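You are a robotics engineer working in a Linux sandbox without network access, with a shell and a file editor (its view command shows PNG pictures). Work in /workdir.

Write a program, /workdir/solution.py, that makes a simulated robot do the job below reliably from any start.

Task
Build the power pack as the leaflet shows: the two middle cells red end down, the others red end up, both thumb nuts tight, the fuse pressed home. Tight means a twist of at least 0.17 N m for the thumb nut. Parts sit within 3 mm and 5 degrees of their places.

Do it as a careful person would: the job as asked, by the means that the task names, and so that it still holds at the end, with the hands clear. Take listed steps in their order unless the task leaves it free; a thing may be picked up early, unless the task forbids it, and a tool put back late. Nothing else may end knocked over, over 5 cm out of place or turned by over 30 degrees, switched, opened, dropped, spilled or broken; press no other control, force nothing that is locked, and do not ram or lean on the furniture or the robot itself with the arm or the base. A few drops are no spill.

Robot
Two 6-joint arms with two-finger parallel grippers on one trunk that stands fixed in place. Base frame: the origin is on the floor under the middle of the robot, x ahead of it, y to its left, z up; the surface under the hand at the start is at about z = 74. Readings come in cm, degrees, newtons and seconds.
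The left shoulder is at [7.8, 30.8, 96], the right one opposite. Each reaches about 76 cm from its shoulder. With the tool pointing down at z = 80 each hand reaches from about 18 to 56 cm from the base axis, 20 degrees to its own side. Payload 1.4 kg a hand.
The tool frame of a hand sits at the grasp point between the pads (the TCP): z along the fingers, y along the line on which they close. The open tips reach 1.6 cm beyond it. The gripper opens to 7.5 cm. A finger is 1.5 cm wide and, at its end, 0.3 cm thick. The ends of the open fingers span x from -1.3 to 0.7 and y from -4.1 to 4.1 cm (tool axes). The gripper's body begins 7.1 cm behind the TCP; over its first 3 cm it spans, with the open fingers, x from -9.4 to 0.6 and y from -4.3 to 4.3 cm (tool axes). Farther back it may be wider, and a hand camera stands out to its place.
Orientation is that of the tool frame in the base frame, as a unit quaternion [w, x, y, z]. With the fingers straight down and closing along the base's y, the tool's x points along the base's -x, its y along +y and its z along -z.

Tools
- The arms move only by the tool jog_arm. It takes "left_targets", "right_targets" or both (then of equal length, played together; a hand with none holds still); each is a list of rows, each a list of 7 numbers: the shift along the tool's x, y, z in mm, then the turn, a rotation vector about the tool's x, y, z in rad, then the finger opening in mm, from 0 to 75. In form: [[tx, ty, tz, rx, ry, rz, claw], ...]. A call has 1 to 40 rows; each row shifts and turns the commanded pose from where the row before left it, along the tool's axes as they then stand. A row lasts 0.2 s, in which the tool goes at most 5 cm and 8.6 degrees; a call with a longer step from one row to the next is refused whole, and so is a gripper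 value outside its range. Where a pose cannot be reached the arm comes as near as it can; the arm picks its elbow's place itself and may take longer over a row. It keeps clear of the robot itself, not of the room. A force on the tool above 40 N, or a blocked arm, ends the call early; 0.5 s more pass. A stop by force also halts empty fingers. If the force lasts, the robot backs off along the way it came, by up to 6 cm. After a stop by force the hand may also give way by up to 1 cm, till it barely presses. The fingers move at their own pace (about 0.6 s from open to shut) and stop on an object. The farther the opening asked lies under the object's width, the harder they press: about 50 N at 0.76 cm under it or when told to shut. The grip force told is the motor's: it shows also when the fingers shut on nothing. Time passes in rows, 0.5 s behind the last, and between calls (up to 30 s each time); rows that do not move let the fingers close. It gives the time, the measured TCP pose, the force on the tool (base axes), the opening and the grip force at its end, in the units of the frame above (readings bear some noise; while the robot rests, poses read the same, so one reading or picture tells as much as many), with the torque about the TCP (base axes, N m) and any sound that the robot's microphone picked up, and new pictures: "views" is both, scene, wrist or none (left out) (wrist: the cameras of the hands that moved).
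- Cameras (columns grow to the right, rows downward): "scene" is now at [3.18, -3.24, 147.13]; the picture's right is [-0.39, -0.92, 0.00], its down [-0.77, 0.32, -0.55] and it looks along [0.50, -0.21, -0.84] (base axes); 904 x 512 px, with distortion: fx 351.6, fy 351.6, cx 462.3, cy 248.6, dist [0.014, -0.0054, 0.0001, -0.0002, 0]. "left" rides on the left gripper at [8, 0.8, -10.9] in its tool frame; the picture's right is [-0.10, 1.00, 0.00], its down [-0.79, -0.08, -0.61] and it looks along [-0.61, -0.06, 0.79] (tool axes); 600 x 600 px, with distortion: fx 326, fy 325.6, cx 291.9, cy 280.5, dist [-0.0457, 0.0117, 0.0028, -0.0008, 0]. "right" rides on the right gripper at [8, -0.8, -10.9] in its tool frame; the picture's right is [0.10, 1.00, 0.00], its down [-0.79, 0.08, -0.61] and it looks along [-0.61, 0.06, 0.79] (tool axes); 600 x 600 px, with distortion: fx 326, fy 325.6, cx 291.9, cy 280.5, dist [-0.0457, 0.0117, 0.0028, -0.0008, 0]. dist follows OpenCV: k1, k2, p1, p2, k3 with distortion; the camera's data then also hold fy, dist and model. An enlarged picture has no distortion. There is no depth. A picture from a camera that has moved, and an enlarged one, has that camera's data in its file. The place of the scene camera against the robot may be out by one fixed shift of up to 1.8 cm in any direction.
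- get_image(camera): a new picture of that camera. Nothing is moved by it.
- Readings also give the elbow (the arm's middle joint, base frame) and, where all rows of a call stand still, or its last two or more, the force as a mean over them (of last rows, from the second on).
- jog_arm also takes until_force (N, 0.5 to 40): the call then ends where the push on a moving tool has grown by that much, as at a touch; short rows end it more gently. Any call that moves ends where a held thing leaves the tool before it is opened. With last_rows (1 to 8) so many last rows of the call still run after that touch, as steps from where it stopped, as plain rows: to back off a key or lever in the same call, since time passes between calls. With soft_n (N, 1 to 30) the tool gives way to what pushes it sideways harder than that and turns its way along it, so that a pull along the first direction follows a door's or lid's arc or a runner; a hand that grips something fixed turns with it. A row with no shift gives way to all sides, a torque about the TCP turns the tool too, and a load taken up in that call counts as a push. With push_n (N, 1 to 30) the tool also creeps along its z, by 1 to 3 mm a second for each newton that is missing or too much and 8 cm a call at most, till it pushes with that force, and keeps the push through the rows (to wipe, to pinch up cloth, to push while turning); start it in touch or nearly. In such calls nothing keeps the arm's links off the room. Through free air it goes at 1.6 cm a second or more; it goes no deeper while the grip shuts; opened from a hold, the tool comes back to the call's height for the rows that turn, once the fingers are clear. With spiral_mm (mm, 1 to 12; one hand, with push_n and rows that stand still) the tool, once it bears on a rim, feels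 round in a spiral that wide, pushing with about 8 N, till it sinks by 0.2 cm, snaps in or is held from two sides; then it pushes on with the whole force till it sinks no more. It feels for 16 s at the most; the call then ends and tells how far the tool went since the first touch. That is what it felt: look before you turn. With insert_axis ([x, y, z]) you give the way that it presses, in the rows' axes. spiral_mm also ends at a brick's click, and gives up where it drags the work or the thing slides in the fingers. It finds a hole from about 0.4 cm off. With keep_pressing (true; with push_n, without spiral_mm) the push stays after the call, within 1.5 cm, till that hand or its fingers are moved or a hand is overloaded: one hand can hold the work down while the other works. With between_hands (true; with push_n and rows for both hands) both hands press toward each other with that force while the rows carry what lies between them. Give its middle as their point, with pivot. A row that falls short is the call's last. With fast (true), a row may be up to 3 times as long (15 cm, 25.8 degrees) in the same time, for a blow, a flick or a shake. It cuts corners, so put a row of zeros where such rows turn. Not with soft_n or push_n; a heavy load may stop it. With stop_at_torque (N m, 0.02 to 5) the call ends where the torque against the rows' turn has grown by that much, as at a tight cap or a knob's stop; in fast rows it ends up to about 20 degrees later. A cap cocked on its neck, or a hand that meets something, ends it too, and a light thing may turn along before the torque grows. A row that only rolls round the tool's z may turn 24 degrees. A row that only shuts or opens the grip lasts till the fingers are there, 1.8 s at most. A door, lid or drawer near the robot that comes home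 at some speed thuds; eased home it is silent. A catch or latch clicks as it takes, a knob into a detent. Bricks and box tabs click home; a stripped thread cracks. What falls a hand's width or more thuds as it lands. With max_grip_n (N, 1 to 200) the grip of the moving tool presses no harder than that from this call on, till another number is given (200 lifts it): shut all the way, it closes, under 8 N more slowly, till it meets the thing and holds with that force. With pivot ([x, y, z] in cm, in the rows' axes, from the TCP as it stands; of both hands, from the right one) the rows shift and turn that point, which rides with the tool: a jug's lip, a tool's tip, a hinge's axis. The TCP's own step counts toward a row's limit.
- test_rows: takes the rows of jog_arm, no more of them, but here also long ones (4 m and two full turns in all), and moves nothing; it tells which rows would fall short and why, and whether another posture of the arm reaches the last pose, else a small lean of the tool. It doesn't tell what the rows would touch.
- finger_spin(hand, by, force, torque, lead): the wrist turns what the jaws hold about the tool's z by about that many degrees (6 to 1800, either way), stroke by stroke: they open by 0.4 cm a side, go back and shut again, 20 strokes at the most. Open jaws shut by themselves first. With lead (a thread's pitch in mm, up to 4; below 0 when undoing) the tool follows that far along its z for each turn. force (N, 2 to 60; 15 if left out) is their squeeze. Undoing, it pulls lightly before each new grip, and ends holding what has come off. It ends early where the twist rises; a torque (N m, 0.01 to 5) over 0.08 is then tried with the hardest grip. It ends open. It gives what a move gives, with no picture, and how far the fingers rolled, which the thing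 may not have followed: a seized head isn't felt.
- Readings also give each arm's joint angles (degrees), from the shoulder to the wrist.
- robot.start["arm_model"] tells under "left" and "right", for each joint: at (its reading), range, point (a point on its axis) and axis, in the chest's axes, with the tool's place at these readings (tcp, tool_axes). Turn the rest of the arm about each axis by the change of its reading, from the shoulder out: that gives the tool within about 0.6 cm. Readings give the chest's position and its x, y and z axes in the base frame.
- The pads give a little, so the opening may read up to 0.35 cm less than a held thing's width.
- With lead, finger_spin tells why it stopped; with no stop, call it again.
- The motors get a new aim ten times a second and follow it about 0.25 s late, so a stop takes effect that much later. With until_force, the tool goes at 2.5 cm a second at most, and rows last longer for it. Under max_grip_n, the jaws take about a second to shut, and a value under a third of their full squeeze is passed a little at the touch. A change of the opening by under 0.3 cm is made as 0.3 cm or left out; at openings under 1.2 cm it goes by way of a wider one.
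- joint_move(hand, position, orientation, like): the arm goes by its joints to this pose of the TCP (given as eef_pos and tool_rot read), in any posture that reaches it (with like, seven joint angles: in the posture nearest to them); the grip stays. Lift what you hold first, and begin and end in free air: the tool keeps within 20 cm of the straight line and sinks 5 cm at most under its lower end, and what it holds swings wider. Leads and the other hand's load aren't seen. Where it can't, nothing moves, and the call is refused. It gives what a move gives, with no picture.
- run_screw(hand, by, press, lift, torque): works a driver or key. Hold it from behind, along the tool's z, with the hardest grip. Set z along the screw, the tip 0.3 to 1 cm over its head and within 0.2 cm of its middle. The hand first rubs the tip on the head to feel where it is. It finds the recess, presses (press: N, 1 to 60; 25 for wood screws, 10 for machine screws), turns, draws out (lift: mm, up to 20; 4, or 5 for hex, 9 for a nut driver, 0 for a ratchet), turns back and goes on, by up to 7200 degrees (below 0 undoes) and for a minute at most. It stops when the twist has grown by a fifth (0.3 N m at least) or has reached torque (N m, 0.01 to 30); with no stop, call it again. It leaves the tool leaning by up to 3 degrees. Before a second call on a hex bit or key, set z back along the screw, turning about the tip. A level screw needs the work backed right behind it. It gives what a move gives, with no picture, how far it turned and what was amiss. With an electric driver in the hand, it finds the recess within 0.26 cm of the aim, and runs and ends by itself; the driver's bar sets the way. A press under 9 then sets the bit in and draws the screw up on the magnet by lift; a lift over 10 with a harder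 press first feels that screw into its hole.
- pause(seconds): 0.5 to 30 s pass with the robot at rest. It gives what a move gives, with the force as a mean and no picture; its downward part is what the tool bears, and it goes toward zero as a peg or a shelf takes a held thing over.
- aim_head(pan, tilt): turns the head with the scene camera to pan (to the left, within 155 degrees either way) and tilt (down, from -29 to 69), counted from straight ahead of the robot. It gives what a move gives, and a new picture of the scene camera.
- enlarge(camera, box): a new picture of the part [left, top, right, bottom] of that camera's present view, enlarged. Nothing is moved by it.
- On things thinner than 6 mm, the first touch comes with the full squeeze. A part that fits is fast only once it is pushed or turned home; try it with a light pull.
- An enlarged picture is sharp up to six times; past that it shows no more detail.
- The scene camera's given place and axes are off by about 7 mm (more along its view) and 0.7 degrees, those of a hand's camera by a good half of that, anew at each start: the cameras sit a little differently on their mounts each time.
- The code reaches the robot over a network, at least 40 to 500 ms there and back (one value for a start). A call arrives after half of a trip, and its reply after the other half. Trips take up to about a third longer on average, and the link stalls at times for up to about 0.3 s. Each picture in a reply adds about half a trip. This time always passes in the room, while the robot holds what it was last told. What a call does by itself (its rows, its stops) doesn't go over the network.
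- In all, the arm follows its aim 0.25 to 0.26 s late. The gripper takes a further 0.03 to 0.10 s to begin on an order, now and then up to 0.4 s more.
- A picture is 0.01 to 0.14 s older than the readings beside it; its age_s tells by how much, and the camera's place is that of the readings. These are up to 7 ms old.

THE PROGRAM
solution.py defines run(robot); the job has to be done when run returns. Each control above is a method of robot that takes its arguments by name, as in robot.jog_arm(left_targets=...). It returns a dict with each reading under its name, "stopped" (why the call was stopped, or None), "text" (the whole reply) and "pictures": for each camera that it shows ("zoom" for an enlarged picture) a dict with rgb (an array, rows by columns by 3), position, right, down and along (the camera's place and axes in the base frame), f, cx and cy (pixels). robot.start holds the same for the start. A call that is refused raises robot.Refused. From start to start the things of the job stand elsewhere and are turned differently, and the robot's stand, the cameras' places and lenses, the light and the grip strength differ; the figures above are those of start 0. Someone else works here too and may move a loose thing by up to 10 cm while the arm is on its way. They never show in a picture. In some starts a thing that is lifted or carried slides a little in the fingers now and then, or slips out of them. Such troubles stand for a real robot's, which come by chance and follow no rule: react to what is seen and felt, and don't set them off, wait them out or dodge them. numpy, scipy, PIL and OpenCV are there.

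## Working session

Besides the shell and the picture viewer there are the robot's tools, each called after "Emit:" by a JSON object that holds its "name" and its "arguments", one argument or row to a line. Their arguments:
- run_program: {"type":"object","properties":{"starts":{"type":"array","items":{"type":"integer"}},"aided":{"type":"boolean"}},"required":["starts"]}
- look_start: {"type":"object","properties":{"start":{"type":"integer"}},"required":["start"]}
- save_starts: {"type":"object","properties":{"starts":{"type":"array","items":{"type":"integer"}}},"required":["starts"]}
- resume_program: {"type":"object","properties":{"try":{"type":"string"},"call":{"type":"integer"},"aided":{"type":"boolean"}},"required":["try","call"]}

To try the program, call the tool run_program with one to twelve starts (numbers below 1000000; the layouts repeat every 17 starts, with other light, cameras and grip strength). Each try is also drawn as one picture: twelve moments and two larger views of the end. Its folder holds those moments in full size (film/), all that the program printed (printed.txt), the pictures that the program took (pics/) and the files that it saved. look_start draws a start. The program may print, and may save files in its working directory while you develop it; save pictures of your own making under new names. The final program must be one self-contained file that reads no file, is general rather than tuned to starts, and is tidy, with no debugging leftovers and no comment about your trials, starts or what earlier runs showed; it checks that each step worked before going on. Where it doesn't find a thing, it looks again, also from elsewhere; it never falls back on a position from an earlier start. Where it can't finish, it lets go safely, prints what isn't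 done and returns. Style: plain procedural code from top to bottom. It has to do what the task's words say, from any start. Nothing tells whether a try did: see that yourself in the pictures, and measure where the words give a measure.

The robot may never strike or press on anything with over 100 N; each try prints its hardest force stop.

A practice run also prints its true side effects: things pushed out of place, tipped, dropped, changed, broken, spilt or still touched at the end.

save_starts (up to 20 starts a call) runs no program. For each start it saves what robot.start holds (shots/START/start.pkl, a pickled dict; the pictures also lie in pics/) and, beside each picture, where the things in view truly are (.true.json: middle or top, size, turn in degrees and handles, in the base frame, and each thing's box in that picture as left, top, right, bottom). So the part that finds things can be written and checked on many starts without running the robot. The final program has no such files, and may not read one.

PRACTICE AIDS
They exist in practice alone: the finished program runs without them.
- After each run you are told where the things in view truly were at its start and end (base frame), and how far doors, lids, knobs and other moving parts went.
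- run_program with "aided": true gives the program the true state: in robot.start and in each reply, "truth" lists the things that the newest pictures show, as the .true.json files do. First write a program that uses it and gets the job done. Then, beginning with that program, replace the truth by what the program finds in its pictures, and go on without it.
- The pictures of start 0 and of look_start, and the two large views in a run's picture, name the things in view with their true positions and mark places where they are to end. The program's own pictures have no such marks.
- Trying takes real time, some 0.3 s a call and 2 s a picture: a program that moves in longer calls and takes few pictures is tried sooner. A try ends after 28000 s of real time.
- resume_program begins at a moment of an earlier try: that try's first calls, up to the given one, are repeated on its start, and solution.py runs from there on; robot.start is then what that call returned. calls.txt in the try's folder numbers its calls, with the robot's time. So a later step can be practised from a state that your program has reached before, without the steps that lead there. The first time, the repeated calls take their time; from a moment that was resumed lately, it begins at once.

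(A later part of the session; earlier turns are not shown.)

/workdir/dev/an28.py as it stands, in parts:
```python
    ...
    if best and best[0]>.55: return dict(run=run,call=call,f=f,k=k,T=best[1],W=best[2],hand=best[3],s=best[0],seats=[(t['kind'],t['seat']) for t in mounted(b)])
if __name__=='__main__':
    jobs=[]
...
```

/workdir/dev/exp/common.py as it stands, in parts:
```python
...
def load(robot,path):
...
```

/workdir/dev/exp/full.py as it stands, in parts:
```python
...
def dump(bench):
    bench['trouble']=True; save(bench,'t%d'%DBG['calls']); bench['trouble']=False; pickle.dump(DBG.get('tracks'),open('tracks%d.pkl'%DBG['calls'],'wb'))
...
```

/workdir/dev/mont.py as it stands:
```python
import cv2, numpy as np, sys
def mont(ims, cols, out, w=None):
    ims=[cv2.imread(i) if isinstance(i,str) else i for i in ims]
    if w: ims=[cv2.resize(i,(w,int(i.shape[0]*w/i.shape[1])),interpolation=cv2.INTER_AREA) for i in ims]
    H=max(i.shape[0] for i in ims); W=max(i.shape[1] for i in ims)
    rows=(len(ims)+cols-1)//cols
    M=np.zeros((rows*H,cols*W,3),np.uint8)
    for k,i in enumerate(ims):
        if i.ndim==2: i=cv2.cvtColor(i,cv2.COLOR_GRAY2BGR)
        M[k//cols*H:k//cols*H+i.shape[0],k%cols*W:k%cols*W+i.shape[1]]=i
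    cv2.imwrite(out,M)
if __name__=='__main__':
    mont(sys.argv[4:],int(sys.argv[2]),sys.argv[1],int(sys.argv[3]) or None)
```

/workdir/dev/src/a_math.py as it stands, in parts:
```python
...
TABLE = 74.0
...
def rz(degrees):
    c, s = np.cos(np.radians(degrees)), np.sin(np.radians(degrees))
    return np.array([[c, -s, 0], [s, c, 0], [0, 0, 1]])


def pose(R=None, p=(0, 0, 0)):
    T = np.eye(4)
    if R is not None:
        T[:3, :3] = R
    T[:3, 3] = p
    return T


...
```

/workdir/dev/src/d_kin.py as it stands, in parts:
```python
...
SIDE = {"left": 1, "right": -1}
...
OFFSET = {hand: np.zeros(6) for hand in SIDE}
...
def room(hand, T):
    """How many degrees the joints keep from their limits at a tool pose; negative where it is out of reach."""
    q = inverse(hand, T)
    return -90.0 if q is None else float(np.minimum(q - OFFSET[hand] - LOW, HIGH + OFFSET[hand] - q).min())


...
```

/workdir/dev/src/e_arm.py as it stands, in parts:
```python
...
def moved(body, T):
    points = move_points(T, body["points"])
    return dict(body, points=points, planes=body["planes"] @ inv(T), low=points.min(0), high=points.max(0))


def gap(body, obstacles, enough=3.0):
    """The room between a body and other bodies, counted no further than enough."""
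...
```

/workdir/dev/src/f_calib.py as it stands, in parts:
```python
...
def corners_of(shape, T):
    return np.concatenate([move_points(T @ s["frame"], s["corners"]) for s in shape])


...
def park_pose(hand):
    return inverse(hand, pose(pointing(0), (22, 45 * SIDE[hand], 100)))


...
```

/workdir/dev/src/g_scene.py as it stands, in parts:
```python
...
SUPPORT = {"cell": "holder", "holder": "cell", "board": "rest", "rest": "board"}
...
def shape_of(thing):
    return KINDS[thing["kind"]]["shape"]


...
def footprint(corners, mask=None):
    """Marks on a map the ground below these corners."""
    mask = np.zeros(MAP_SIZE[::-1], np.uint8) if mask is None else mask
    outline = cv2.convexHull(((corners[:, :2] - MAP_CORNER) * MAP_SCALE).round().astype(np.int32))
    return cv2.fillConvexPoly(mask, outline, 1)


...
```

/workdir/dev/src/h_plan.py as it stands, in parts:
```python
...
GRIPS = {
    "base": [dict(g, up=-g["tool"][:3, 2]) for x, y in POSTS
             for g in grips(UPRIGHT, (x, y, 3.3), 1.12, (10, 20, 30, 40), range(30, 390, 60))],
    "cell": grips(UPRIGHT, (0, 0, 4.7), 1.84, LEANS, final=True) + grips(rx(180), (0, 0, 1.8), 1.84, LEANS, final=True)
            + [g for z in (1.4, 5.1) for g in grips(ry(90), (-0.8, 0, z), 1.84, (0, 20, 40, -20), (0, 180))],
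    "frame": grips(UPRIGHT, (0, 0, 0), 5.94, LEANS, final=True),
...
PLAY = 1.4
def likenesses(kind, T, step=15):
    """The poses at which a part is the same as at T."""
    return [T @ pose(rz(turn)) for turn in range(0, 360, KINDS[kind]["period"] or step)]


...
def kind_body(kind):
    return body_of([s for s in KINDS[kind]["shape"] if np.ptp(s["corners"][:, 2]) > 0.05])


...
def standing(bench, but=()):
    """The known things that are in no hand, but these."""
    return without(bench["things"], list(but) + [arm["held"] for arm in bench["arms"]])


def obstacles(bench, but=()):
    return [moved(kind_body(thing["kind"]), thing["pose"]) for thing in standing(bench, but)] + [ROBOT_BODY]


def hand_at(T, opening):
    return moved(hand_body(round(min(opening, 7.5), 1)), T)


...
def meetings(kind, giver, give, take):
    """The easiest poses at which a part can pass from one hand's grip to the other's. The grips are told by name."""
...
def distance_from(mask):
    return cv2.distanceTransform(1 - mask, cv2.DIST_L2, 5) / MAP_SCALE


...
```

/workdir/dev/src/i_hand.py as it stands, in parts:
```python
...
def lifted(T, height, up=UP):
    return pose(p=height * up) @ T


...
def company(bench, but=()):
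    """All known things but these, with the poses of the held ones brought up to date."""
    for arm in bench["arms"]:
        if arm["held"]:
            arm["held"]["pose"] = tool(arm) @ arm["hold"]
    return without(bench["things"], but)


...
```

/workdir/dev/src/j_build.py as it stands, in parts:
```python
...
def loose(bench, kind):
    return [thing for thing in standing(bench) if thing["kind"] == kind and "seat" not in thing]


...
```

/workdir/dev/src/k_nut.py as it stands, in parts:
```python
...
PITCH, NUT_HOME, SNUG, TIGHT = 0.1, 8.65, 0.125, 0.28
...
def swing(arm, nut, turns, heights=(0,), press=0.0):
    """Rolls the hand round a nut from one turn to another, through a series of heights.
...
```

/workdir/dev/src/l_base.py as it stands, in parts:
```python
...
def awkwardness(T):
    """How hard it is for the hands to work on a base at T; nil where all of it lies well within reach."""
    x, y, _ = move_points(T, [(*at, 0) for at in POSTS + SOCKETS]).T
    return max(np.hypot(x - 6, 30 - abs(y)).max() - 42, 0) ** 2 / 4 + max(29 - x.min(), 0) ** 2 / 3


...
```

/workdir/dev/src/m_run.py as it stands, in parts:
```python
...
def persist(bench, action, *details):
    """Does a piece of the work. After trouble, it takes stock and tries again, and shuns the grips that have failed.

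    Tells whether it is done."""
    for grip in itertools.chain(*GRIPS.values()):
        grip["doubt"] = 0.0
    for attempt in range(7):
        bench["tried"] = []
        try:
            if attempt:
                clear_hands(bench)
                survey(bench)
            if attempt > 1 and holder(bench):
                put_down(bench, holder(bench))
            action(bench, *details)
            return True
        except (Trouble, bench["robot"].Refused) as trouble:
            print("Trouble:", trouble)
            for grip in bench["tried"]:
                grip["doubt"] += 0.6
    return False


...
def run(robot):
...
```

```bash
cd /workdir/dev; cat > dry.py <<'E'
"""dry.py a-b : ideal robot; seeds < 17 are the real layouts, others are shuffled"""
from lib import *
import copy,traceback,builtins
BENCHES=pickle.load(open('/workdir/dev/benches.pkl','rb'))
S={}
class Robot:
    class Refused(Exception): pass
def drive(arm,path,wait=2,free=True,press=0.0,**o):
    arm['q']=np.array(path[-1]); S['t']+=.2*(len(path)+wait+2)+.9
    if arm['claw']>0: arm['width']=arm['claw']
def set_fingers(arm,o):
    arm['claw']=float(np.clip(o,0,7.5)); arm['width']=arm['claw'] or S['w']; S['t']+=1.5
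def renew_aim(arm): pass
_grasp=grasp
def grasp(arm,part,grip,T,up,rise):
    S['w']=grip['width']; _grasp(arm,part,grip,T,up,rise); S['log'].append('%s%s%d'%(arm['hand'][0].upper(),part['kind'][:2],grip['lean'])); S['room']=min(S['room'],room(arm['hand'],T))
def close_look(bench,arm,things,margin): company(bench); S['t']+=.5; return dict(frame=np.eye(4))
def locate(*a): return True
def see_hold(*a,**k): return True
def see_pack(*a,**k): pass
def track(p,shape,T,*a,**k): return T,1.
def hunt(*a): pass
def survey(*a): pass
def seat_error(bench,arm,part): return np.zeros(3),0,part['pose']
def see_nut(*a): S['w']=2.38
def screw_on(arm,nut,ends):
    S['ends']=np.ptp(ends); swing(arm,nut,ends); nut['seat']=lifted(nut['seat'],-PITCH*np.ptp(ends)/360); nut['pose']=lifted(nut['pose'],-PITCH*np.ptp(ends)/360)
    if nut['seat'][2,3]<NUT_HOME: nut['twists']=[.3]*3; S['log'].append('(%d)'%S['ends'])
_slide=slide_base
def slide_base(b,path):
    _slide(b,path); B=b['base']['pose']; S['log'].append('[%.0f,%.0f,%.0f a%.1f]'%(*B[:2,3],np.degrees(np.arctan2(B[1,0],B[0,0])),awkwardness(B)))
_put=put_down
def put_down(b,arm,job=None): _put(b,arm,job); S['log'][-1]+='v'
_seat=seat_part
def seat_part(b,step): _seat(b,step); S['log'][-1]+='.'
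_route=route
def route(b,arm,q):
    t=time.process_time(); r=_route(b,arm,q); S['route']+=time.process_time()-t; return r
def print(*a,**k):
    if a[0]=='Trouble:':
        S['trouble'].append(str(a[1])+' @'+'<'.join(f.name for f in traceback.extract_tb(sys.exc_info()[2])[::-1][1:4]))
        pickle.dump((dict(S['bench'],robot=None,arms=[dict(x,robot=None) for x in S['bench']['arms']]),0),open('/tmp/dry/s%d_t%d.pkl'%(S['seed'],len(S['trouble'])),'wb'))
    else: S['end']=a[0][:40]
def shuffle(b,rng):
    def ok(t,T,m):
        body=moved(kind_body(t['kind']),T); others=[o for o in b['things'] if o is not t and not (o['kind']==SUPPORT.get(t['kind']) and t.get('on'))]
        fp=footprint(corners_of(shape_of(t),T)); d=distance_from(1-b['bare'])
        if d[fp>0].min()<.5 or T[0,3]>66: return False
        return all(distance_from(footprint(corners_of(shape_of(o),o['pose'])))[fp>0].min()>m for o in others)
    for t in [b['base']]+[t for t in b['things'] if t['kind'] in GRIPS and t['kind']!='base']*2:
        if t['kind']=='cell' and t['pose'][2,3]>TABLE+.2 and any(o['kind']=='holder' and np.linalg.norm((o['pose']-t['pose'])[:2,3])<6 for o in b['things']): continue
        for _ in range(40):
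            p=t['pose'][:3,3]; T=pose(p=p+np.r_[rng.uniform(-7,7,2)*((.7,1) if t is not b['base'] else (.5,.5)),0])@pose(rz(rng.uniform(0,360)))@pose(p=-p)@t['pose']
            if t['kind'] in('board','fuse') and t['pose'][2,3]>TABLE+.9 and any(o['kind']=='rest' and np.linalg.norm((o['pose']-t['pose'])[:2,3])<8 for o in b['things']): break
            if ok(t,T,2.0): t['pose']=T; break
def open_bench(robot,arms):
    b=copy.deepcopy(BENCHES[S['seed']%17]); rng=np.random.default_rng(S['seed'])
    if S['seed']>=17: shuffle(b,rng)
    for a in arms: OFFSET[a['hand']][:]=rng.normal(0,2,6); a['q']=park_pose(a['hand'])
    b.update(robot=robot,arms=arms); S['bench']=b; meetings.cache_clear(); return b
def make_arm(robot,hand): return dict(robot=robot,hand=hand,q=None,offset=OFFSET[hand],sag=np.zeros(6),claw=7.5,width=7.5,held=None)
def one(seed):
    S.clear(); S.update(seed=seed,t=0,log=[''],trouble=[],room=99,route=0,w=0,end='crash'); t=time.process_time()
    try: run(Robot())
    except Exception: S['trouble'].append(traceback.format_exc()[-600:])
    builtins.print(seed,S['end'],'cpu %.0f (route %.0f) sim %.0f room %.0f'%(time.process_time()-t,S['route'],S['t'],S['room']),' '.join(S['log']) if VERBOSE or S['trouble'] else len(S['log']),flush=True)
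    for x in sorted(set(S['trouble']),key=S['trouble'].index): builtins.print('    T%d x%d'%(S['trouble'].index(x)+1,S['trouble'].count(x)),x,flush=True)
VERBOSE='-v' in sys.argv
os.makedirs('/tmp/dry',exist_ok=True)
if __name__=='__main__':
    for arg in sys.argv[1].split(','):
        a=[int(x) for x in arg.split('-')]
        for seed in range(a[0],a[-1]+1): one(seed)
E
export OMP_NUM_THREADS=1 OPENBLAS_NUM_THREADS=1; (timeout 500 python3 dry.py 5,0-1 -v > /tmp/d1.txt 2>&1 & timeout 500 python3 dry.py 8-10 -v > /tmp/d2.txt 2>&1; wait); cat /tmp/d1.txt /tmp/d2.txt
```

```text
5 crash cpu 0 (route 0) sim 0 room 99 
    T1 x1 Traceback (most recent call last):
  File "/workdir/dev/dry.py", line 64, in one
    try: run(Robot())
         ~~~^^^^^^^^^
  File "/workdir/dev/src/m_run.py", line 114, in run
    arms, bench = [make_arm(robot, hand) for hand in ("right", "left")], None
                   ~~~~~~~~^^^^^^^^^^^^^
  File "/workdir/dev/src/e_arm.py", line 24, in make_arm
    read, lens = inverse(hand, read_pose(robot.start, hand)), robot.start["pictures"][hand]
                                         ^^^^^^^^^^^
AttributeError: 'Robot' object has no attribute 'start'

0 crash cpu 0 (route 0) sim 0 room 99 
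    T1 x1 Traceback (most recent call last):
  File "/workdir/dev/dry.py", line 64, in one
    try: run(Robot())
         ~~~^^^^^^^^^
  File "/workdir/dev/src/m_run.py", line 114, in run
    arms, bench = [make_arm(robot, hand) for hand in ("right", "left")], None
                   ~~~~~~~~^^^^^^^^^^^^^
  File "/workdir/dev/src/e_arm.py", line 24, in make_arm
    read, lens = inverse(hand, read_pose(robot.start, hand)), robot.start["pictures"][hand]
                                         ^^^^^^^^^^^
AttributeError: 'Robot' object has no attribute 'start'

1 crash cpu 0 (route 0) sim 0 room 99 
    T1 x1 Traceback (most recent call last):
  File "/workdir/dev/dry.py", line 64, in one
    try: run(Robot())
         ~~~^^^^^^^^^
  File "/workdir/dev/src/m_run.py", line 114, in run
    arms, bench = [make_arm(robot, hand) for hand in ("right", "left")], None
                   ~~~~~~~~^^^^^^^^^^^^^
  File "/workdir/dev/src/e_arm.py", line 24, in make_arm
    read, lens = inverse(hand, read_pose(robot.start, hand)), robot.start["pictures"][hand]
                                         ^^^^^^^^^^^
AttributeError: 'Robot' object has no attribute 'start'

8 crash cpu 0 (route 0) sim 0 room 99 
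    T1 x1 Traceback (most recent call last):
  File "/workdir/dev/dry.py", line 64, in one
    try: run(Robot())
         ~~~^^^^^^^^^
  File "/workdir/dev/src/m_run.py", line 114, in run
    arms, bench = [make_arm(robot, hand) for hand in ("right", "left")], None
                   ~~~~~~~~^^^^^^^^^^^^^
  File "/workdir/dev/src/e_arm.py", line 24, in make_arm
    read, lens = inverse(hand, read_pose(robot.start, hand)), robot.start["pictures"][hand]
                                         ^^^^^^^^^^^
AttributeError: 'Robot' object has no attribute 'start'

9 crash cpu 0 (route 0) sim 0 room 99 
    T1 x1 Traceback (most recent call last):
  File "/workdir/dev/dry.py", line 64, in one
    try: run(Robot())
         ~~~^^^^^^^^^
  File "/workdir/dev/src/m_run.py", line 114, in run
    arms, bench = [make_arm(robot, hand) for hand in ("right", "left")], None
                   ~~~~~~~~^^^^^^^^^^^^^
  File "/workdir/dev/src/e_arm.py", line 24, in make_arm
    read, lens = inverse(hand, read_pose(robot.start, hand)), robot.start["pictures"][hand]
                                         ^^^^^^^^^^^
AttributeError: 'Robot' object has no attribute 'start'

10 crash cpu 0 (route 0) sim 0 room 99 
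    T1 x1 Traceback (most recent call last):
  File "/workdir/dev/dry.py", line 64, in one
    try: run(Robot())
         ~~~^^^^^^^^^
  File "/workdir/dev/src/m_run.py", line 114, in run
    arms, bench = [make_arm(robot, hand) for hand in ("right", "left")], None
                   ~~~~~~~~^^^^^^^^^^^^^
  File "/workdir/dev/src/e_arm.py", line 24, in make_arm
    read, lens = inverse(hand, read_pose(robot.start, hand)), robot.start["pictures"][hand]
                                         ^^^^^^^^^^^
AttributeError: 'Robot' object has no attribute 'start'
```

```bash
cd /workdir/dev; sed -i "s#^from lib import \*#exec(open('/workdir/dev/lib.py').read())#; s#format_exc()\[-600:\]#format_exc()[-400:]#" dry.py
export OMP_NUM_THREADS=1 OPENBLAS_NUM_THREADS=1; (timeout 500 python3 dry.py 5,0 -v > /tmp/d1.txt 2>&1 & timeout 500 python3 dry.py 8-9 -v > /tmp/d2.txt 2>&1; wait); cat /tmp/d1.txt /tmp/d2.txt
```

```text
5 The pack is built. cpu 43 (route 3) sim 966 room 10  Rce0v Rnu0v Rbo20v Lba30 [38,2,-96 a1.3] Lce0 Rce-10. Lce0 Rce-10. Rce10. Lce0. Lce20. Lce30. Lfr0. Rwi10. Rna10. Rbo10. Rnu10. (228) Rnu0. (224) Rfu-10 Lfu10.
0 The pack is built. cpu 22 (route 3) sim 941 room 17  Rnu0v Rba10 [38,-6,-88 a0.5] Lce-10 Rce20. Lce-10 Rce20. Lce10. Lce10. Lce20. Rce40v Rce10. Lfr10. Rwi10. Rna20v Rna10. Rbo0. Rnu10. (224) Rnu0. (224) Rfu10 Lfu10.
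8 The pack is built. cpu 24 (route 2) sim 910 room 13  Rce0v Rnu0v Lba10 [35,-2,-90 a0.0] Lce-10 Rce10. Lce0 Rce20. Rce0. Lce10. Lce30. Lce30. Lfr0. Rwi10. Rna10. Rbo10. Rnu10. (224) Rnu0. (228) Rfu10 Lfu20.
9 Not done: fit the spacer frame, fit the  cpu 15 (route 1) sim 290 room 14  Rce-10 Lce20. Rce20 Lce-10. Lce10. Lce10. Lce10. Lce10.
    T1 x7 no frame can be picked up @fetch<seat_part<seat_part
```

```bash
cd /workdir/dev; export OMP_NUM_THREADS=1 OPENBLAS_NUM_THREADS=1; (timeout 570 python3 dry.py 1-4,6,7,17-26 > /tmp/d1.txt 2>&1 & timeout 570 python3 dry.py 10-16,27-35 > /tmp/d2.txt 2>&1; wait); cat /tmp/d1.txt /tmp/d2.txt
```

```text
1 The pack is built. cpu 19 (route 3) sim 979 room 20 25
2 The pack is built. cpu 25 (route 3) sim 879 room 15 22
3 The pack is built. cpu 21 (route 2) sim 873 room 20 21
4 The pack is built. cpu 37 (route 3) sim 907 room 12 23
6 The pack is built. cpu 34 (route 3) sim 977 room 13 25
7 The pack is built. cpu 30 (route 2) sim 925 room 7 24
17 The pack is built. cpu 22 (route 3) sim 969 room 14 25
18 The pack is built. cpu 22 (route 2) sim 911 room 12 23
19 The pack is built. cpu 25 (route 2) sim 912 room 11 22
20 The pack is built. cpu 25 (route 3) sim 923 room 11 23
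21 The pack is built. cpu 43 (route 3) sim 971 room 12 26
22 The pack is built. cpu 53 (route 3) sim 1007 room 15 26
23 The pack is built. cpu 26 (route 3) sim 1003 room 10 26
24 The pack is built. cpu 35 (route 3) sim 1042 room 11 24
25 The pack is built. cpu 24 (route 3) sim 917 room 12 23
26 The pack is built. cpu 21 (route 3) sim 897 room 15 20
10 The pack is built. cpu 49 (route 3) sim 1024 room 12 28
11 The pack is built. cpu 34 (route 3) sim 980 room 15 25
12 The pack is built. cpu 34 (route 3) sim 955 room 19 24
13 The pack is built. cpu 27 (route 3) sim 971 room 20 25
14 The pack is built. cpu 22 (route 4) sim 908 room 15 21
15 Not done: fit the fuse cpu 37 (route 2) sim 925 room 12  Rce0v Lnu0v Lnu0v Rba30 [36,-2,87 a0.5] Lce0 Rce-10. Lce-10 Rce10. Rce0. Lce10. Lce0. Lce30. Lfr0. Rwi10. Rna10. Rbo10. Lnu0. (228) Lnu0. (224)
    T1 x7 no fuse can be picked up @fetch<seat_part<seat_part
16 The pack is built. cpu 22 (route 2) sim 871 room 9 23
27 The pack is built. cpu 50 (route 3) sim 1033 room 14 27
28 The pack is built. cpu 44 (route 3) sim 1038 room 13 27
29 The pack is built. cpu 37 (route 4) sim 983 room 13 27
30 The pack is built. cpu 28 (route 3) sim 881 room 9 22
31 The pack is built. cpu 22 (route 3) sim 853 room 16 19
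32 The pack is built. cpu 53 (route 3) sim 1007 room 12 26
33 The pack is built. cpu 21 (route 2) sim 864 room 12 21
34 The pack is built. cpu 28 (route 2) sim 930 room 14 23
35 The pack is built. cpu 22 (route 3) sim 921 room 19 23
```

```bash
cd /workdir/dev; cat >> lib.py <<'E'
def loadd(name):
    b,_=pickle.load(open('/tmp/dry/%s.pkl'%name,'rb'))
    for a in b['arms']:
        OFFSET[a['hand']]=a['offset']
        if a['held']: a['grip']=GRIPS[a['held']['kind']][a['grip']['name']]
    return b
def drawb(b,extra=()):
    im=np.dstack([b['bare']*90+40,b['bare']*90+40+b['reserved']*60,b['bare']*90+40]).astype(np.uint8)
    for t in sorted(b['things'],key=lambda t:t['kind'] in GRIPS):
        m=footprint(corners_of(shape_of(t),t['pose'])); im[m>0]={'base':(0,0,255),'rest':(60,120,160),'holder':(200,200,200),'leaflet':(90,90,90),'cell':(0,200,0),'fuse':(0,140,255),'nut':(0,255,255)}.get(t['kind'],(255,200,100))
    for c in extra: im[footprint(c)>0]=(255,0,255)
    return np.ascontiguousarray(im.transpose(1,0,2)[::-1,::-1])
E
cat > an38.py <<'E'
from lib import *
ims=[]
for n,kind in (('s9_t1','frame'),('s15_t1','fuse')):
    b=loadd(n); ims.append(drawb(b)); t=loose(b,kind)[0]; print(n,t['pose'].round(2),[o.round(1) for o in OFFSET.values()])
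    around=obstacles(b,[t])
    for hand in SIDE:
        for g in GRIPS[kind]:
            for A in likenesses(kind,t['pose']):
                if (A[:3,:3]@g['up'])[2]>.75:
                    r=room(hand,A@g['tool']); body=hand_at(A@g['tool'],g['width']+PLAY)
                    if r>-10: print(hand,g['lean'],'room %.0f %.0f'%(r,room(hand,lifted(A@g['tool'],3.5))),'gap %.2f'%gap(body,around,1.2),'low %.2f'%body['low'][2],[x['kind'] for x,o in zip(standing(b,[t])+[dict(kind='robot')],around) if gap(body,[o],1.2)<.15])
cv2.imwrite('a.png',np.hstack(ims))
E
python3 an38.py
```

```text
s9_t1 [[ 0.02 -1.    0.   23.  ]
 [ 1.    0.02 -0.   18.65]
 [ 0.    0.    1.   74.03]
 [ 0.    0.    0.    1.  ]] [array([ 0.9,  0.5, -0.8, -1.7, -4.1,  2.8]), array([-1.6,  0.5, -3.3,  1.3,  2.3, -0.9])]
left 0 room 1 1 gap -0.86 low 74.03 ['robot']
left 0 room 26 28 gap -1.02 low 74.03 ['robot']
left 10 room -8 -8 gap -0.89 low 74.08 ['robot']
left 10 room 19 22 gap -0.99 low 74.08 ['robot']
left 20 room 14 17 gap -0.95 low 74.12 ['robot']
left 30 room 11 14 gap -0.89 low 74.17 ['robot']
left 40 room 9 12 gap -0.84 low 74.21 ['robot']
left -10 room 10 10 gap -0.83 low 74.08 ['robot']
left -10 room 33 34 gap -0.89 low 74.08 ['robot']
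left -20 room 11 12 gap -0.80 low 74.12 ['robot']
left -20 room 41 41 gap -0.90 low 74.12 ['robot']
left -30 room 12 12 gap -0.45 low 74.13 ['robot']
left -30 room 41 35 gap -0.55 low 74.13 ['robot']
right 10 room 25 22 gap -0.89 low 74.08 ['robot']
right 20 room 48 48 gap -0.90 low 74.12 ['robot']
right 30 room 50 50 gap -0.91 low 74.17 ['robot']
right 40 room 51 51 gap -0.92 low 74.21 ['robot']
s15_t1 [[  0.98   0.     0.21  52.14]
 [  0.21  -0.01  -0.98 -13.09]
 [ -0.     1.    -0.01  74.46]
 [  0.     0.     0.     1.  ]] [array([-2.9,  2. , -1.2,  4.2,  1.5, -1.1]), array([-2.9, -1.9,  0.8, -1. ,  1.1,  1.6])]
right 0 room 27 22 gap -0.37 low 73.99 ['rest']
right 10 room 30 24 gap -0.23 low 74.04 ['rest']
right 20 room 27 25 gap -0.25 low 74.08 ['rest']
right 30 room 23 23 gap -0.23 low 74.13 ['rest']
right 40 room 18 18 gap -0.21 low 74.17 ['rest']
right -10 room 23 18 gap -0.41 low 74.04 ['rest']
right -20 room 17 12 gap -0.24 low 74.09 ['rest']
right -30 room 4 2 gap -0.24 low 74.10 ['rest']
right 0 room 26 24 gap -0.23 low 73.99 ['rest']
right 10 room 22 22 gap -0.23 low 74.04 ['rest']
right 20 room 18 18 gap -0.25 low 74.09 ['rest']
right 30 room 14 12 gap -0.24 low 74.13 ['rest']
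right 40 room 8 3 gap -0.22 low 74.17 ['rest']
right -10 room 30 25 gap -0.19 low 74.04 ['rest']
right -20 room 29 24 gap -0.22 low 74.08 ['rest']
right -30 room 26 22 gap -0.20 low 74.09 ['rest']
```

View /workdir/dev/a.png

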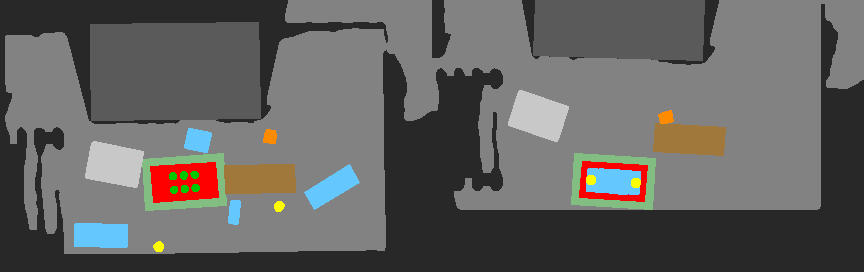

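```bash
cd /workdir/dev; cat exp/probe.py; grep -l "probe\|PROBE" ../runs/03*/solution.py; python3 - <<'E'
import json,glob
for n in range(17):
    f=glob.glob('/workdir/shots/%d/pics/*scene*.true.json'%n)[0]; t=json.load(open(f)); t=t['things'] if isinstance(t,dict) else t
    near=[(x['name'],x['centre'][:2],x['yaw']) for x in t if x['centre'][0]<28 and 'plug' not in x['name']]
    if near: print(n,near)
    if n==15: print([x for x in t if x['name'] in('fuse','board rest')])
E
cat ../runs/039_start0/printed.txt | tail -30
```

```text
def run(robot):
    hand='right'; A=read_pose(robot.start,hand); out=[]; t0=time.time()
    def row(A,B):
        d=difference(A,B); return [*(10*d[:3]).tolist(),*d[3:].tolist(),50.]
    cases=list(itertools.product((-14,-30,2),(75.5,79.5,85),(0,25,-20),range(-150,181,30)))
    for y,z,lean,yaw in cases:
        R=pointing(yaw,lean); xs=[x for x in np.arange(34,11,-1.) if room(hand,pose(R,(x,y,z)))>1]
        if len(xs)<3 or xs[-1]>27: continue
        qs=between(inverse(hand,A),inverse(hand,pose(R,(xs[0],y,z+6))),12)
        Ts=[A]+[forward(hand,q) for q in qs]+[pose(R,(x,y,z)) for x in xs]
        try: r=robot.test_rows(right_targets=[row(a,b) for a,b in zip(Ts,Ts[1:])])
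        except robot.Refused as e: r=dict(text='REFUSED '+str(e))
        out.append(dict(y=y,z=z,lean=lean,yaw=yaw,xs=xs,text=r['text']))
    pickle.dump(out,open('probe.pkl','wb')); print(len(out)); print([o['text'][:400] for o in out[:3]])
../runs/035_start0/solution.py
../runs/039_start0/solution.py
2 [('cell', [25.6, -7.3], 10.0), ('fuse', [23.8, -16.0], 172.0)]
3 [('cell', [26.3, -17.1], 178.0), ('spacer frame', [27.0, 12.4], -101.0), ('thumb nut', [24.2, -28.0], -51.0)]
9 [('cell', [25.5, -0.1], 32.0), ('spacer frame', [23.7, 17.6], -92.0), ('thumb nut', [20.6, 3.2], -110.0)]
14 [('spacer frame', [22.6, 15.0], -74.0), ('thumb nut', [21.2, -2.6], -70.0), ('thumb nut', [23.1, -7.1], -83.0), ('fuse', [22.2, -30.8], -86.0)]
[{'name': 'fuse', 'centre': [53.4, -14.6, 74.6], 'size': [2.9, 0.9, 3.3], 'yaw': 14.0, 'tilt': 95, 'foot_top_z': [74.0, 75.2], 'box': [514, 268, 531, 281]}, {'name': 'board rest', 'centre': [48.0, -20.5, 75.0], 'size': [17.5, 7.0, 2.1], 'yaw': -93.0, 'tilt': 0, 'foot_top_z': [74.0, 76.1], 'box': [511, 278, 589, 311]}]
60
```

```bash
cd /workdir/dev; grep -h "grasp.*frame\|TROUBLE\|TEXT" ../runs/034_start14/log.txt ../runs/032_start9/log.txt | cut -c1-220 | head -20; ls an3[1-5].py; python3 - <<'E'
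import pickle,re,numpy as np
out=pickle.load(open('/workdir/runs/035_start0/probe.pkl','rb'))
print(len(out)); print(out[40]['text'][:600]); print(set((o['y'],o['z']) for o in out))
out=pickle.load(open('/workdir/runs/039_start0/probe.pkl','rb'))
print(len(out),set((o.get('y'),o.get('z')) for o in out))
E
cat an31.py | head -30
```

```text
[173|482] TEXT left hand out of reach, approached as far as the arm can: row 5 (row 5: the arm would meet the robot's body; short by 0.3 cm and 0.0 degrees)
[175|486] TEXT left hand out of reach, approached as far as the arm can: row 1 (row 1: the arm would meet the robot's body; short by 0.7 cm and 1.0 degrees)
[175|486]   grasp left frame lean 10 miss [ 0.42  0.05  2.03  0.1   0.29 -0.93] w 7.36 q [-45.  12. 143.  16.   6.  33.]
[175|486] TROUBLE the fingers do not get round the frame
[185|506] TEXT left hand out of reach, approached as far as the arm can: row 14 (row 14: the arm would meet the robot's body; short by 0.6 cm and 2.0 degrees)
[187|508] TEXT left hand out of reach, approached as far as the arm can: row 2 (row 2: the arm would meet the robot's body; short by 0.4 cm and 2.0 degrees)
[188|509] TEXT left hand out of reach, approached as far as the arm can: row 1 (row 1: the arm would meet the robot's body; short by 0.5 cm and 1.0 degrees)
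[190|513] TEXT left hand out of reach, approached as far as the arm can: row 1 (row 1: the arm would meet the robot's body; short by 0.7 cm and 1.0 degrees)
[190|513]   grasp left frame lean 10 miss [ 0.19 -0.26  5.23  1.63  1.22  0.59] w 7.36 q [-43.   4. 143.  23.   5.  33.]
[190|513] TROUBLE the fingers do not get round the frame
[205|545]   grasp left frame lean 10 miss [-0.65 -0.77  0.85  2.27 -2.18  0.32] w 7.36 q [-44.  16. 143.  13.   2.  32.]
[205|545] TROUBLE the fingers do not get round the frame
[221|579]   grasp left frame lean 10 miss [-0.24 -0.21 -0.    0.61 -0.93  0.24] w 5.82 q [-44.  18. 143.  11.   5.  32.]
[441|1098] TROUBLE the thumb nut 1 does not go into its place
[617|1588] TROUBLE the base is not where it was
[641|1654] TROUBLE there is no room for the fingers round the nut
[650|1668] TROUBLE no nut can be picked up
[657|1677] TROUBLE no nut can be picked up
[664|1686] TROUBLE no nut can be picked up
[671|1695] TROUBLE no nut can be picked up
an31.py
an32.py
an33.py
an34.py
an35.py
236
right hand would fall short: row 24, 25, 26, 27, 28, 29, 30, 31, 32, 33, 34, 35 (row 24: the arm would meet the robot's body; short by 0.5 cm and 0.0 degrees; no clear posture reaches the last pose from here)
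{(-14, 75.5), (-30, 79.5), (2, 79.5), (-30, 75.5), (2, 85), (2, 75.5), (-14, 79.5), (-14, 85), (-30, 85)}
60 {(-5, 100), (2, 100), (8, 100), (-5, 92), (2, 92), (8, 92)}
from lib import *
D=pickle.load(open('an30.pkl','rb'))
D=[d for d in D if d[2] and d[0]['y']!=-30]
def signed(points,lo,hi):
    d=np.maximum(lo-points,points-hi); return (np.linalg.norm(np.maximum(d,0),axis=-1)+np.minimum(d.max(-1),0))
t=np.linspace(0,1,9)[:,None]
def edges(c):
    c=np.array(c,float); return np.concatenate([c[i]+t*(c[j]-c[i]) for i in range(8) for j in range(i) if bin(i^j).count('1')==1])
def pts(p):
    xf,zt,zb,m,ft,fz,px,py,pz0,cd,cx,cy,cz,f2=p
    F=[(TIP,-.45,.65,.27),(-1.2,-2.7,.68,.72),(-5,-6,.7,f2),(fz,-8.8,.7,ft)]
    P=[edges([(x,s*(2.5+y),z) for z,x0,x1,th in lv for x in (x0,x1) for y in (0,th)]) for s in (-1,1) for lv in zip(F,F[1:])]
    P.append(edges([(x,y,z) for x in (px,1.2) for y in (-py,py) for z in (pz0,-10.2)]))
    P.append(edges([(x,y,z) for x in (-9.9,1.1) for y in (-5.5,5.5) for z in (-17,-28)]))
    P.append(edges([np.array([8,-.8,-10.9])+np.array([.61,0,-.79])*(cd+z)+np.array([.79,0,.61])*x+(0,y,0) for x in (-cx,cx) for y in (-cy,cy) for z in (-cz,cz)]))
    return np.array(P)
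Ts=np.array([pose(pointing(o['yaw'],o['lean']),(x,o['y'],o['z'])) for o,x,h in D])
def G(p,dx=0):
    P=pts(p); W=np.einsum('nij,kpj->nkpi',Ts[:,:3,:3],P)+Ts[:,None,None,:3,3]+(dx,0,0)
    return signed(W,np.array([-10,-48,p[2]]),np.array([p[0],48,p[1]])).min(2)-p[3]
p0=np.array([15.5,85,80,1,3.8,-7.1,-9.6,5.2,-7,2,1.5,2,1.2,2.6]); sd=np.array([1,3,5,1,1,1,.5,1,1,2,1,1,1,1])
def res(p): return np.r_[G(p).min(1)/.2,np.concatenate([np.minimum(G(p,dx).min(1),0)/.2 for dx in (2,4,7)]),(p-p0)/sd]
best=min((least_squares(res,p0+np.r_[0,a,b,np.zeros(11)],loss='soft_l1',max_nfev=25) for a,b in ((0,0),(-2,-3),(1.5,2))),key=lambda r:r.cost); p=best.x; print(best.cost,p)
g=G(p)
for z in (75.5,79.5,85):
    for lean in (0,25,-20): print(z,lean,' '.join('%d:%.1f#%d'%(o['yaw'],g[i].min(),g[i].argmin()) for i,(o,x,h) in enumerate(D) if (o['y'],o['z'],o['lean'])==(-14,z,lean)))
```

```bash
cd /workdir/dev; cat an30.py | head -30; timeout 500 python3 an31.py | cut -c1-220
```

```text
from lib import *
import re,collections
out=pickle.load(open('/workdir/runs/035_start0/probe.pkl','rb')); D=[]
why=collections.Counter()
for o in out:
    m=re.search(r'\(row (\d+): ([^;]*); short by ([\d.]+) cm',o['text']); why[m.group(2) if m else o['text'][:40]]+=1
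    if not m: D.append((o,o['xs'][-1],False)); continue
    k=int(m.group(1))-13
    if 'body' in m.group(2) and k>0: D.append((o,o['xs'][k]+min(float(m.group(3)),1),True))
print(why); pickle.dump(D,open('an30.pkl','wb'))
def signed(points,lo,hi):
    d=np.maximum(lo-points,points-hi); return (np.linalg.norm(np.maximum(d,0),axis=1)+np.minimum(d.max(1),0))
S=hand_solids(5.0); P=[body_of([s])['points'] for s in S]
for y in (-14,-30,2):
  for z in (75.5,79.5,85):
    for lean in (0,25,-20):
        l=[]
        for o,x,hit in D:
            if (o['y'],o['z'],o['lean'])==(y,z,lean):
                T=pose(pointing(o['yaw'],lean),(x,y,z)); g=[signed(move_points(T,p),np.array([-10,-48,85]),np.array([15.5,48,89])).min() for p in P]
                l.append('%d:%s%.1f/%.1f#%d'%(o['yaw'],'' if hit else '<',x,min(g),np.argmin(g)))
        if y!=2: print(y,z,lean,' '.join(l))
86.48844137089407 [17.21 86.79 81.59 -0.34  3.37 -6.48 -9.69  4.54 -6.38  2.21  0.61  0.57 -0.03  3.24]
75.5 0 -60:-0.1#2 -30:-0.2#6 0:-1.1#6 30:-0.2#6 60:-0.1#5 90:-0.0#5 120:0.1#5 150:0.1#6
75.5 25 -60:0.3#8 -30:-0.1#8 0:0.0#8 30:0.0#8 60:-0.1#8 90:-0.0#5 120:0.3#5
75.5 -20 -90:0.1#2 -60:0.1#2 -30:0.1#2 0:0.0#6 30:0.1#5 60:0.2#5 90:0.1#5 120:0.1#6 150:-0.3#6
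79.5 0 -60:-0.3#2 -30:-0.4#2 0:-0.6#6 30:-0.4#5 60:-0.3#5 90:-0.0#5 120:0.1#5 150:0.1#6
79.5 25 -60:-0.0#8 -30:-0.0#8 0:-0.0#8 30:-0.0#8 60:-0.1#5 90:-0.0#5 120:-0.1#4
79.5 -20 -90:-0.0#2 -60:-0.3#1 -30:0.2#1 0:0.2#1 30:0.2#4 60:0.1#4 90:-0.0#5 120:0.2#5 150:-0.9#6
85 0 -60:0.3#1 -30:-0.1#0 0:-0.5#0 30:-0.1#3 60:0.3#4 90:0.5#4 120:0.2#4 150:0.1#3
85 25 -30:-0.2#1 0:-0.4#0 30:-0.2#4 60:0.2#4 90:0.3#4 120:0.5#3 150:0.1#3
85 -20 -90:0.0#1 -60:0.6#1 -30:0.3#0 0:-0.4#0 30:0.3#3 60:0.6#4 90:0.0#4 120:-0.0#4 150:-0.0#4 180:-0.3#1
```

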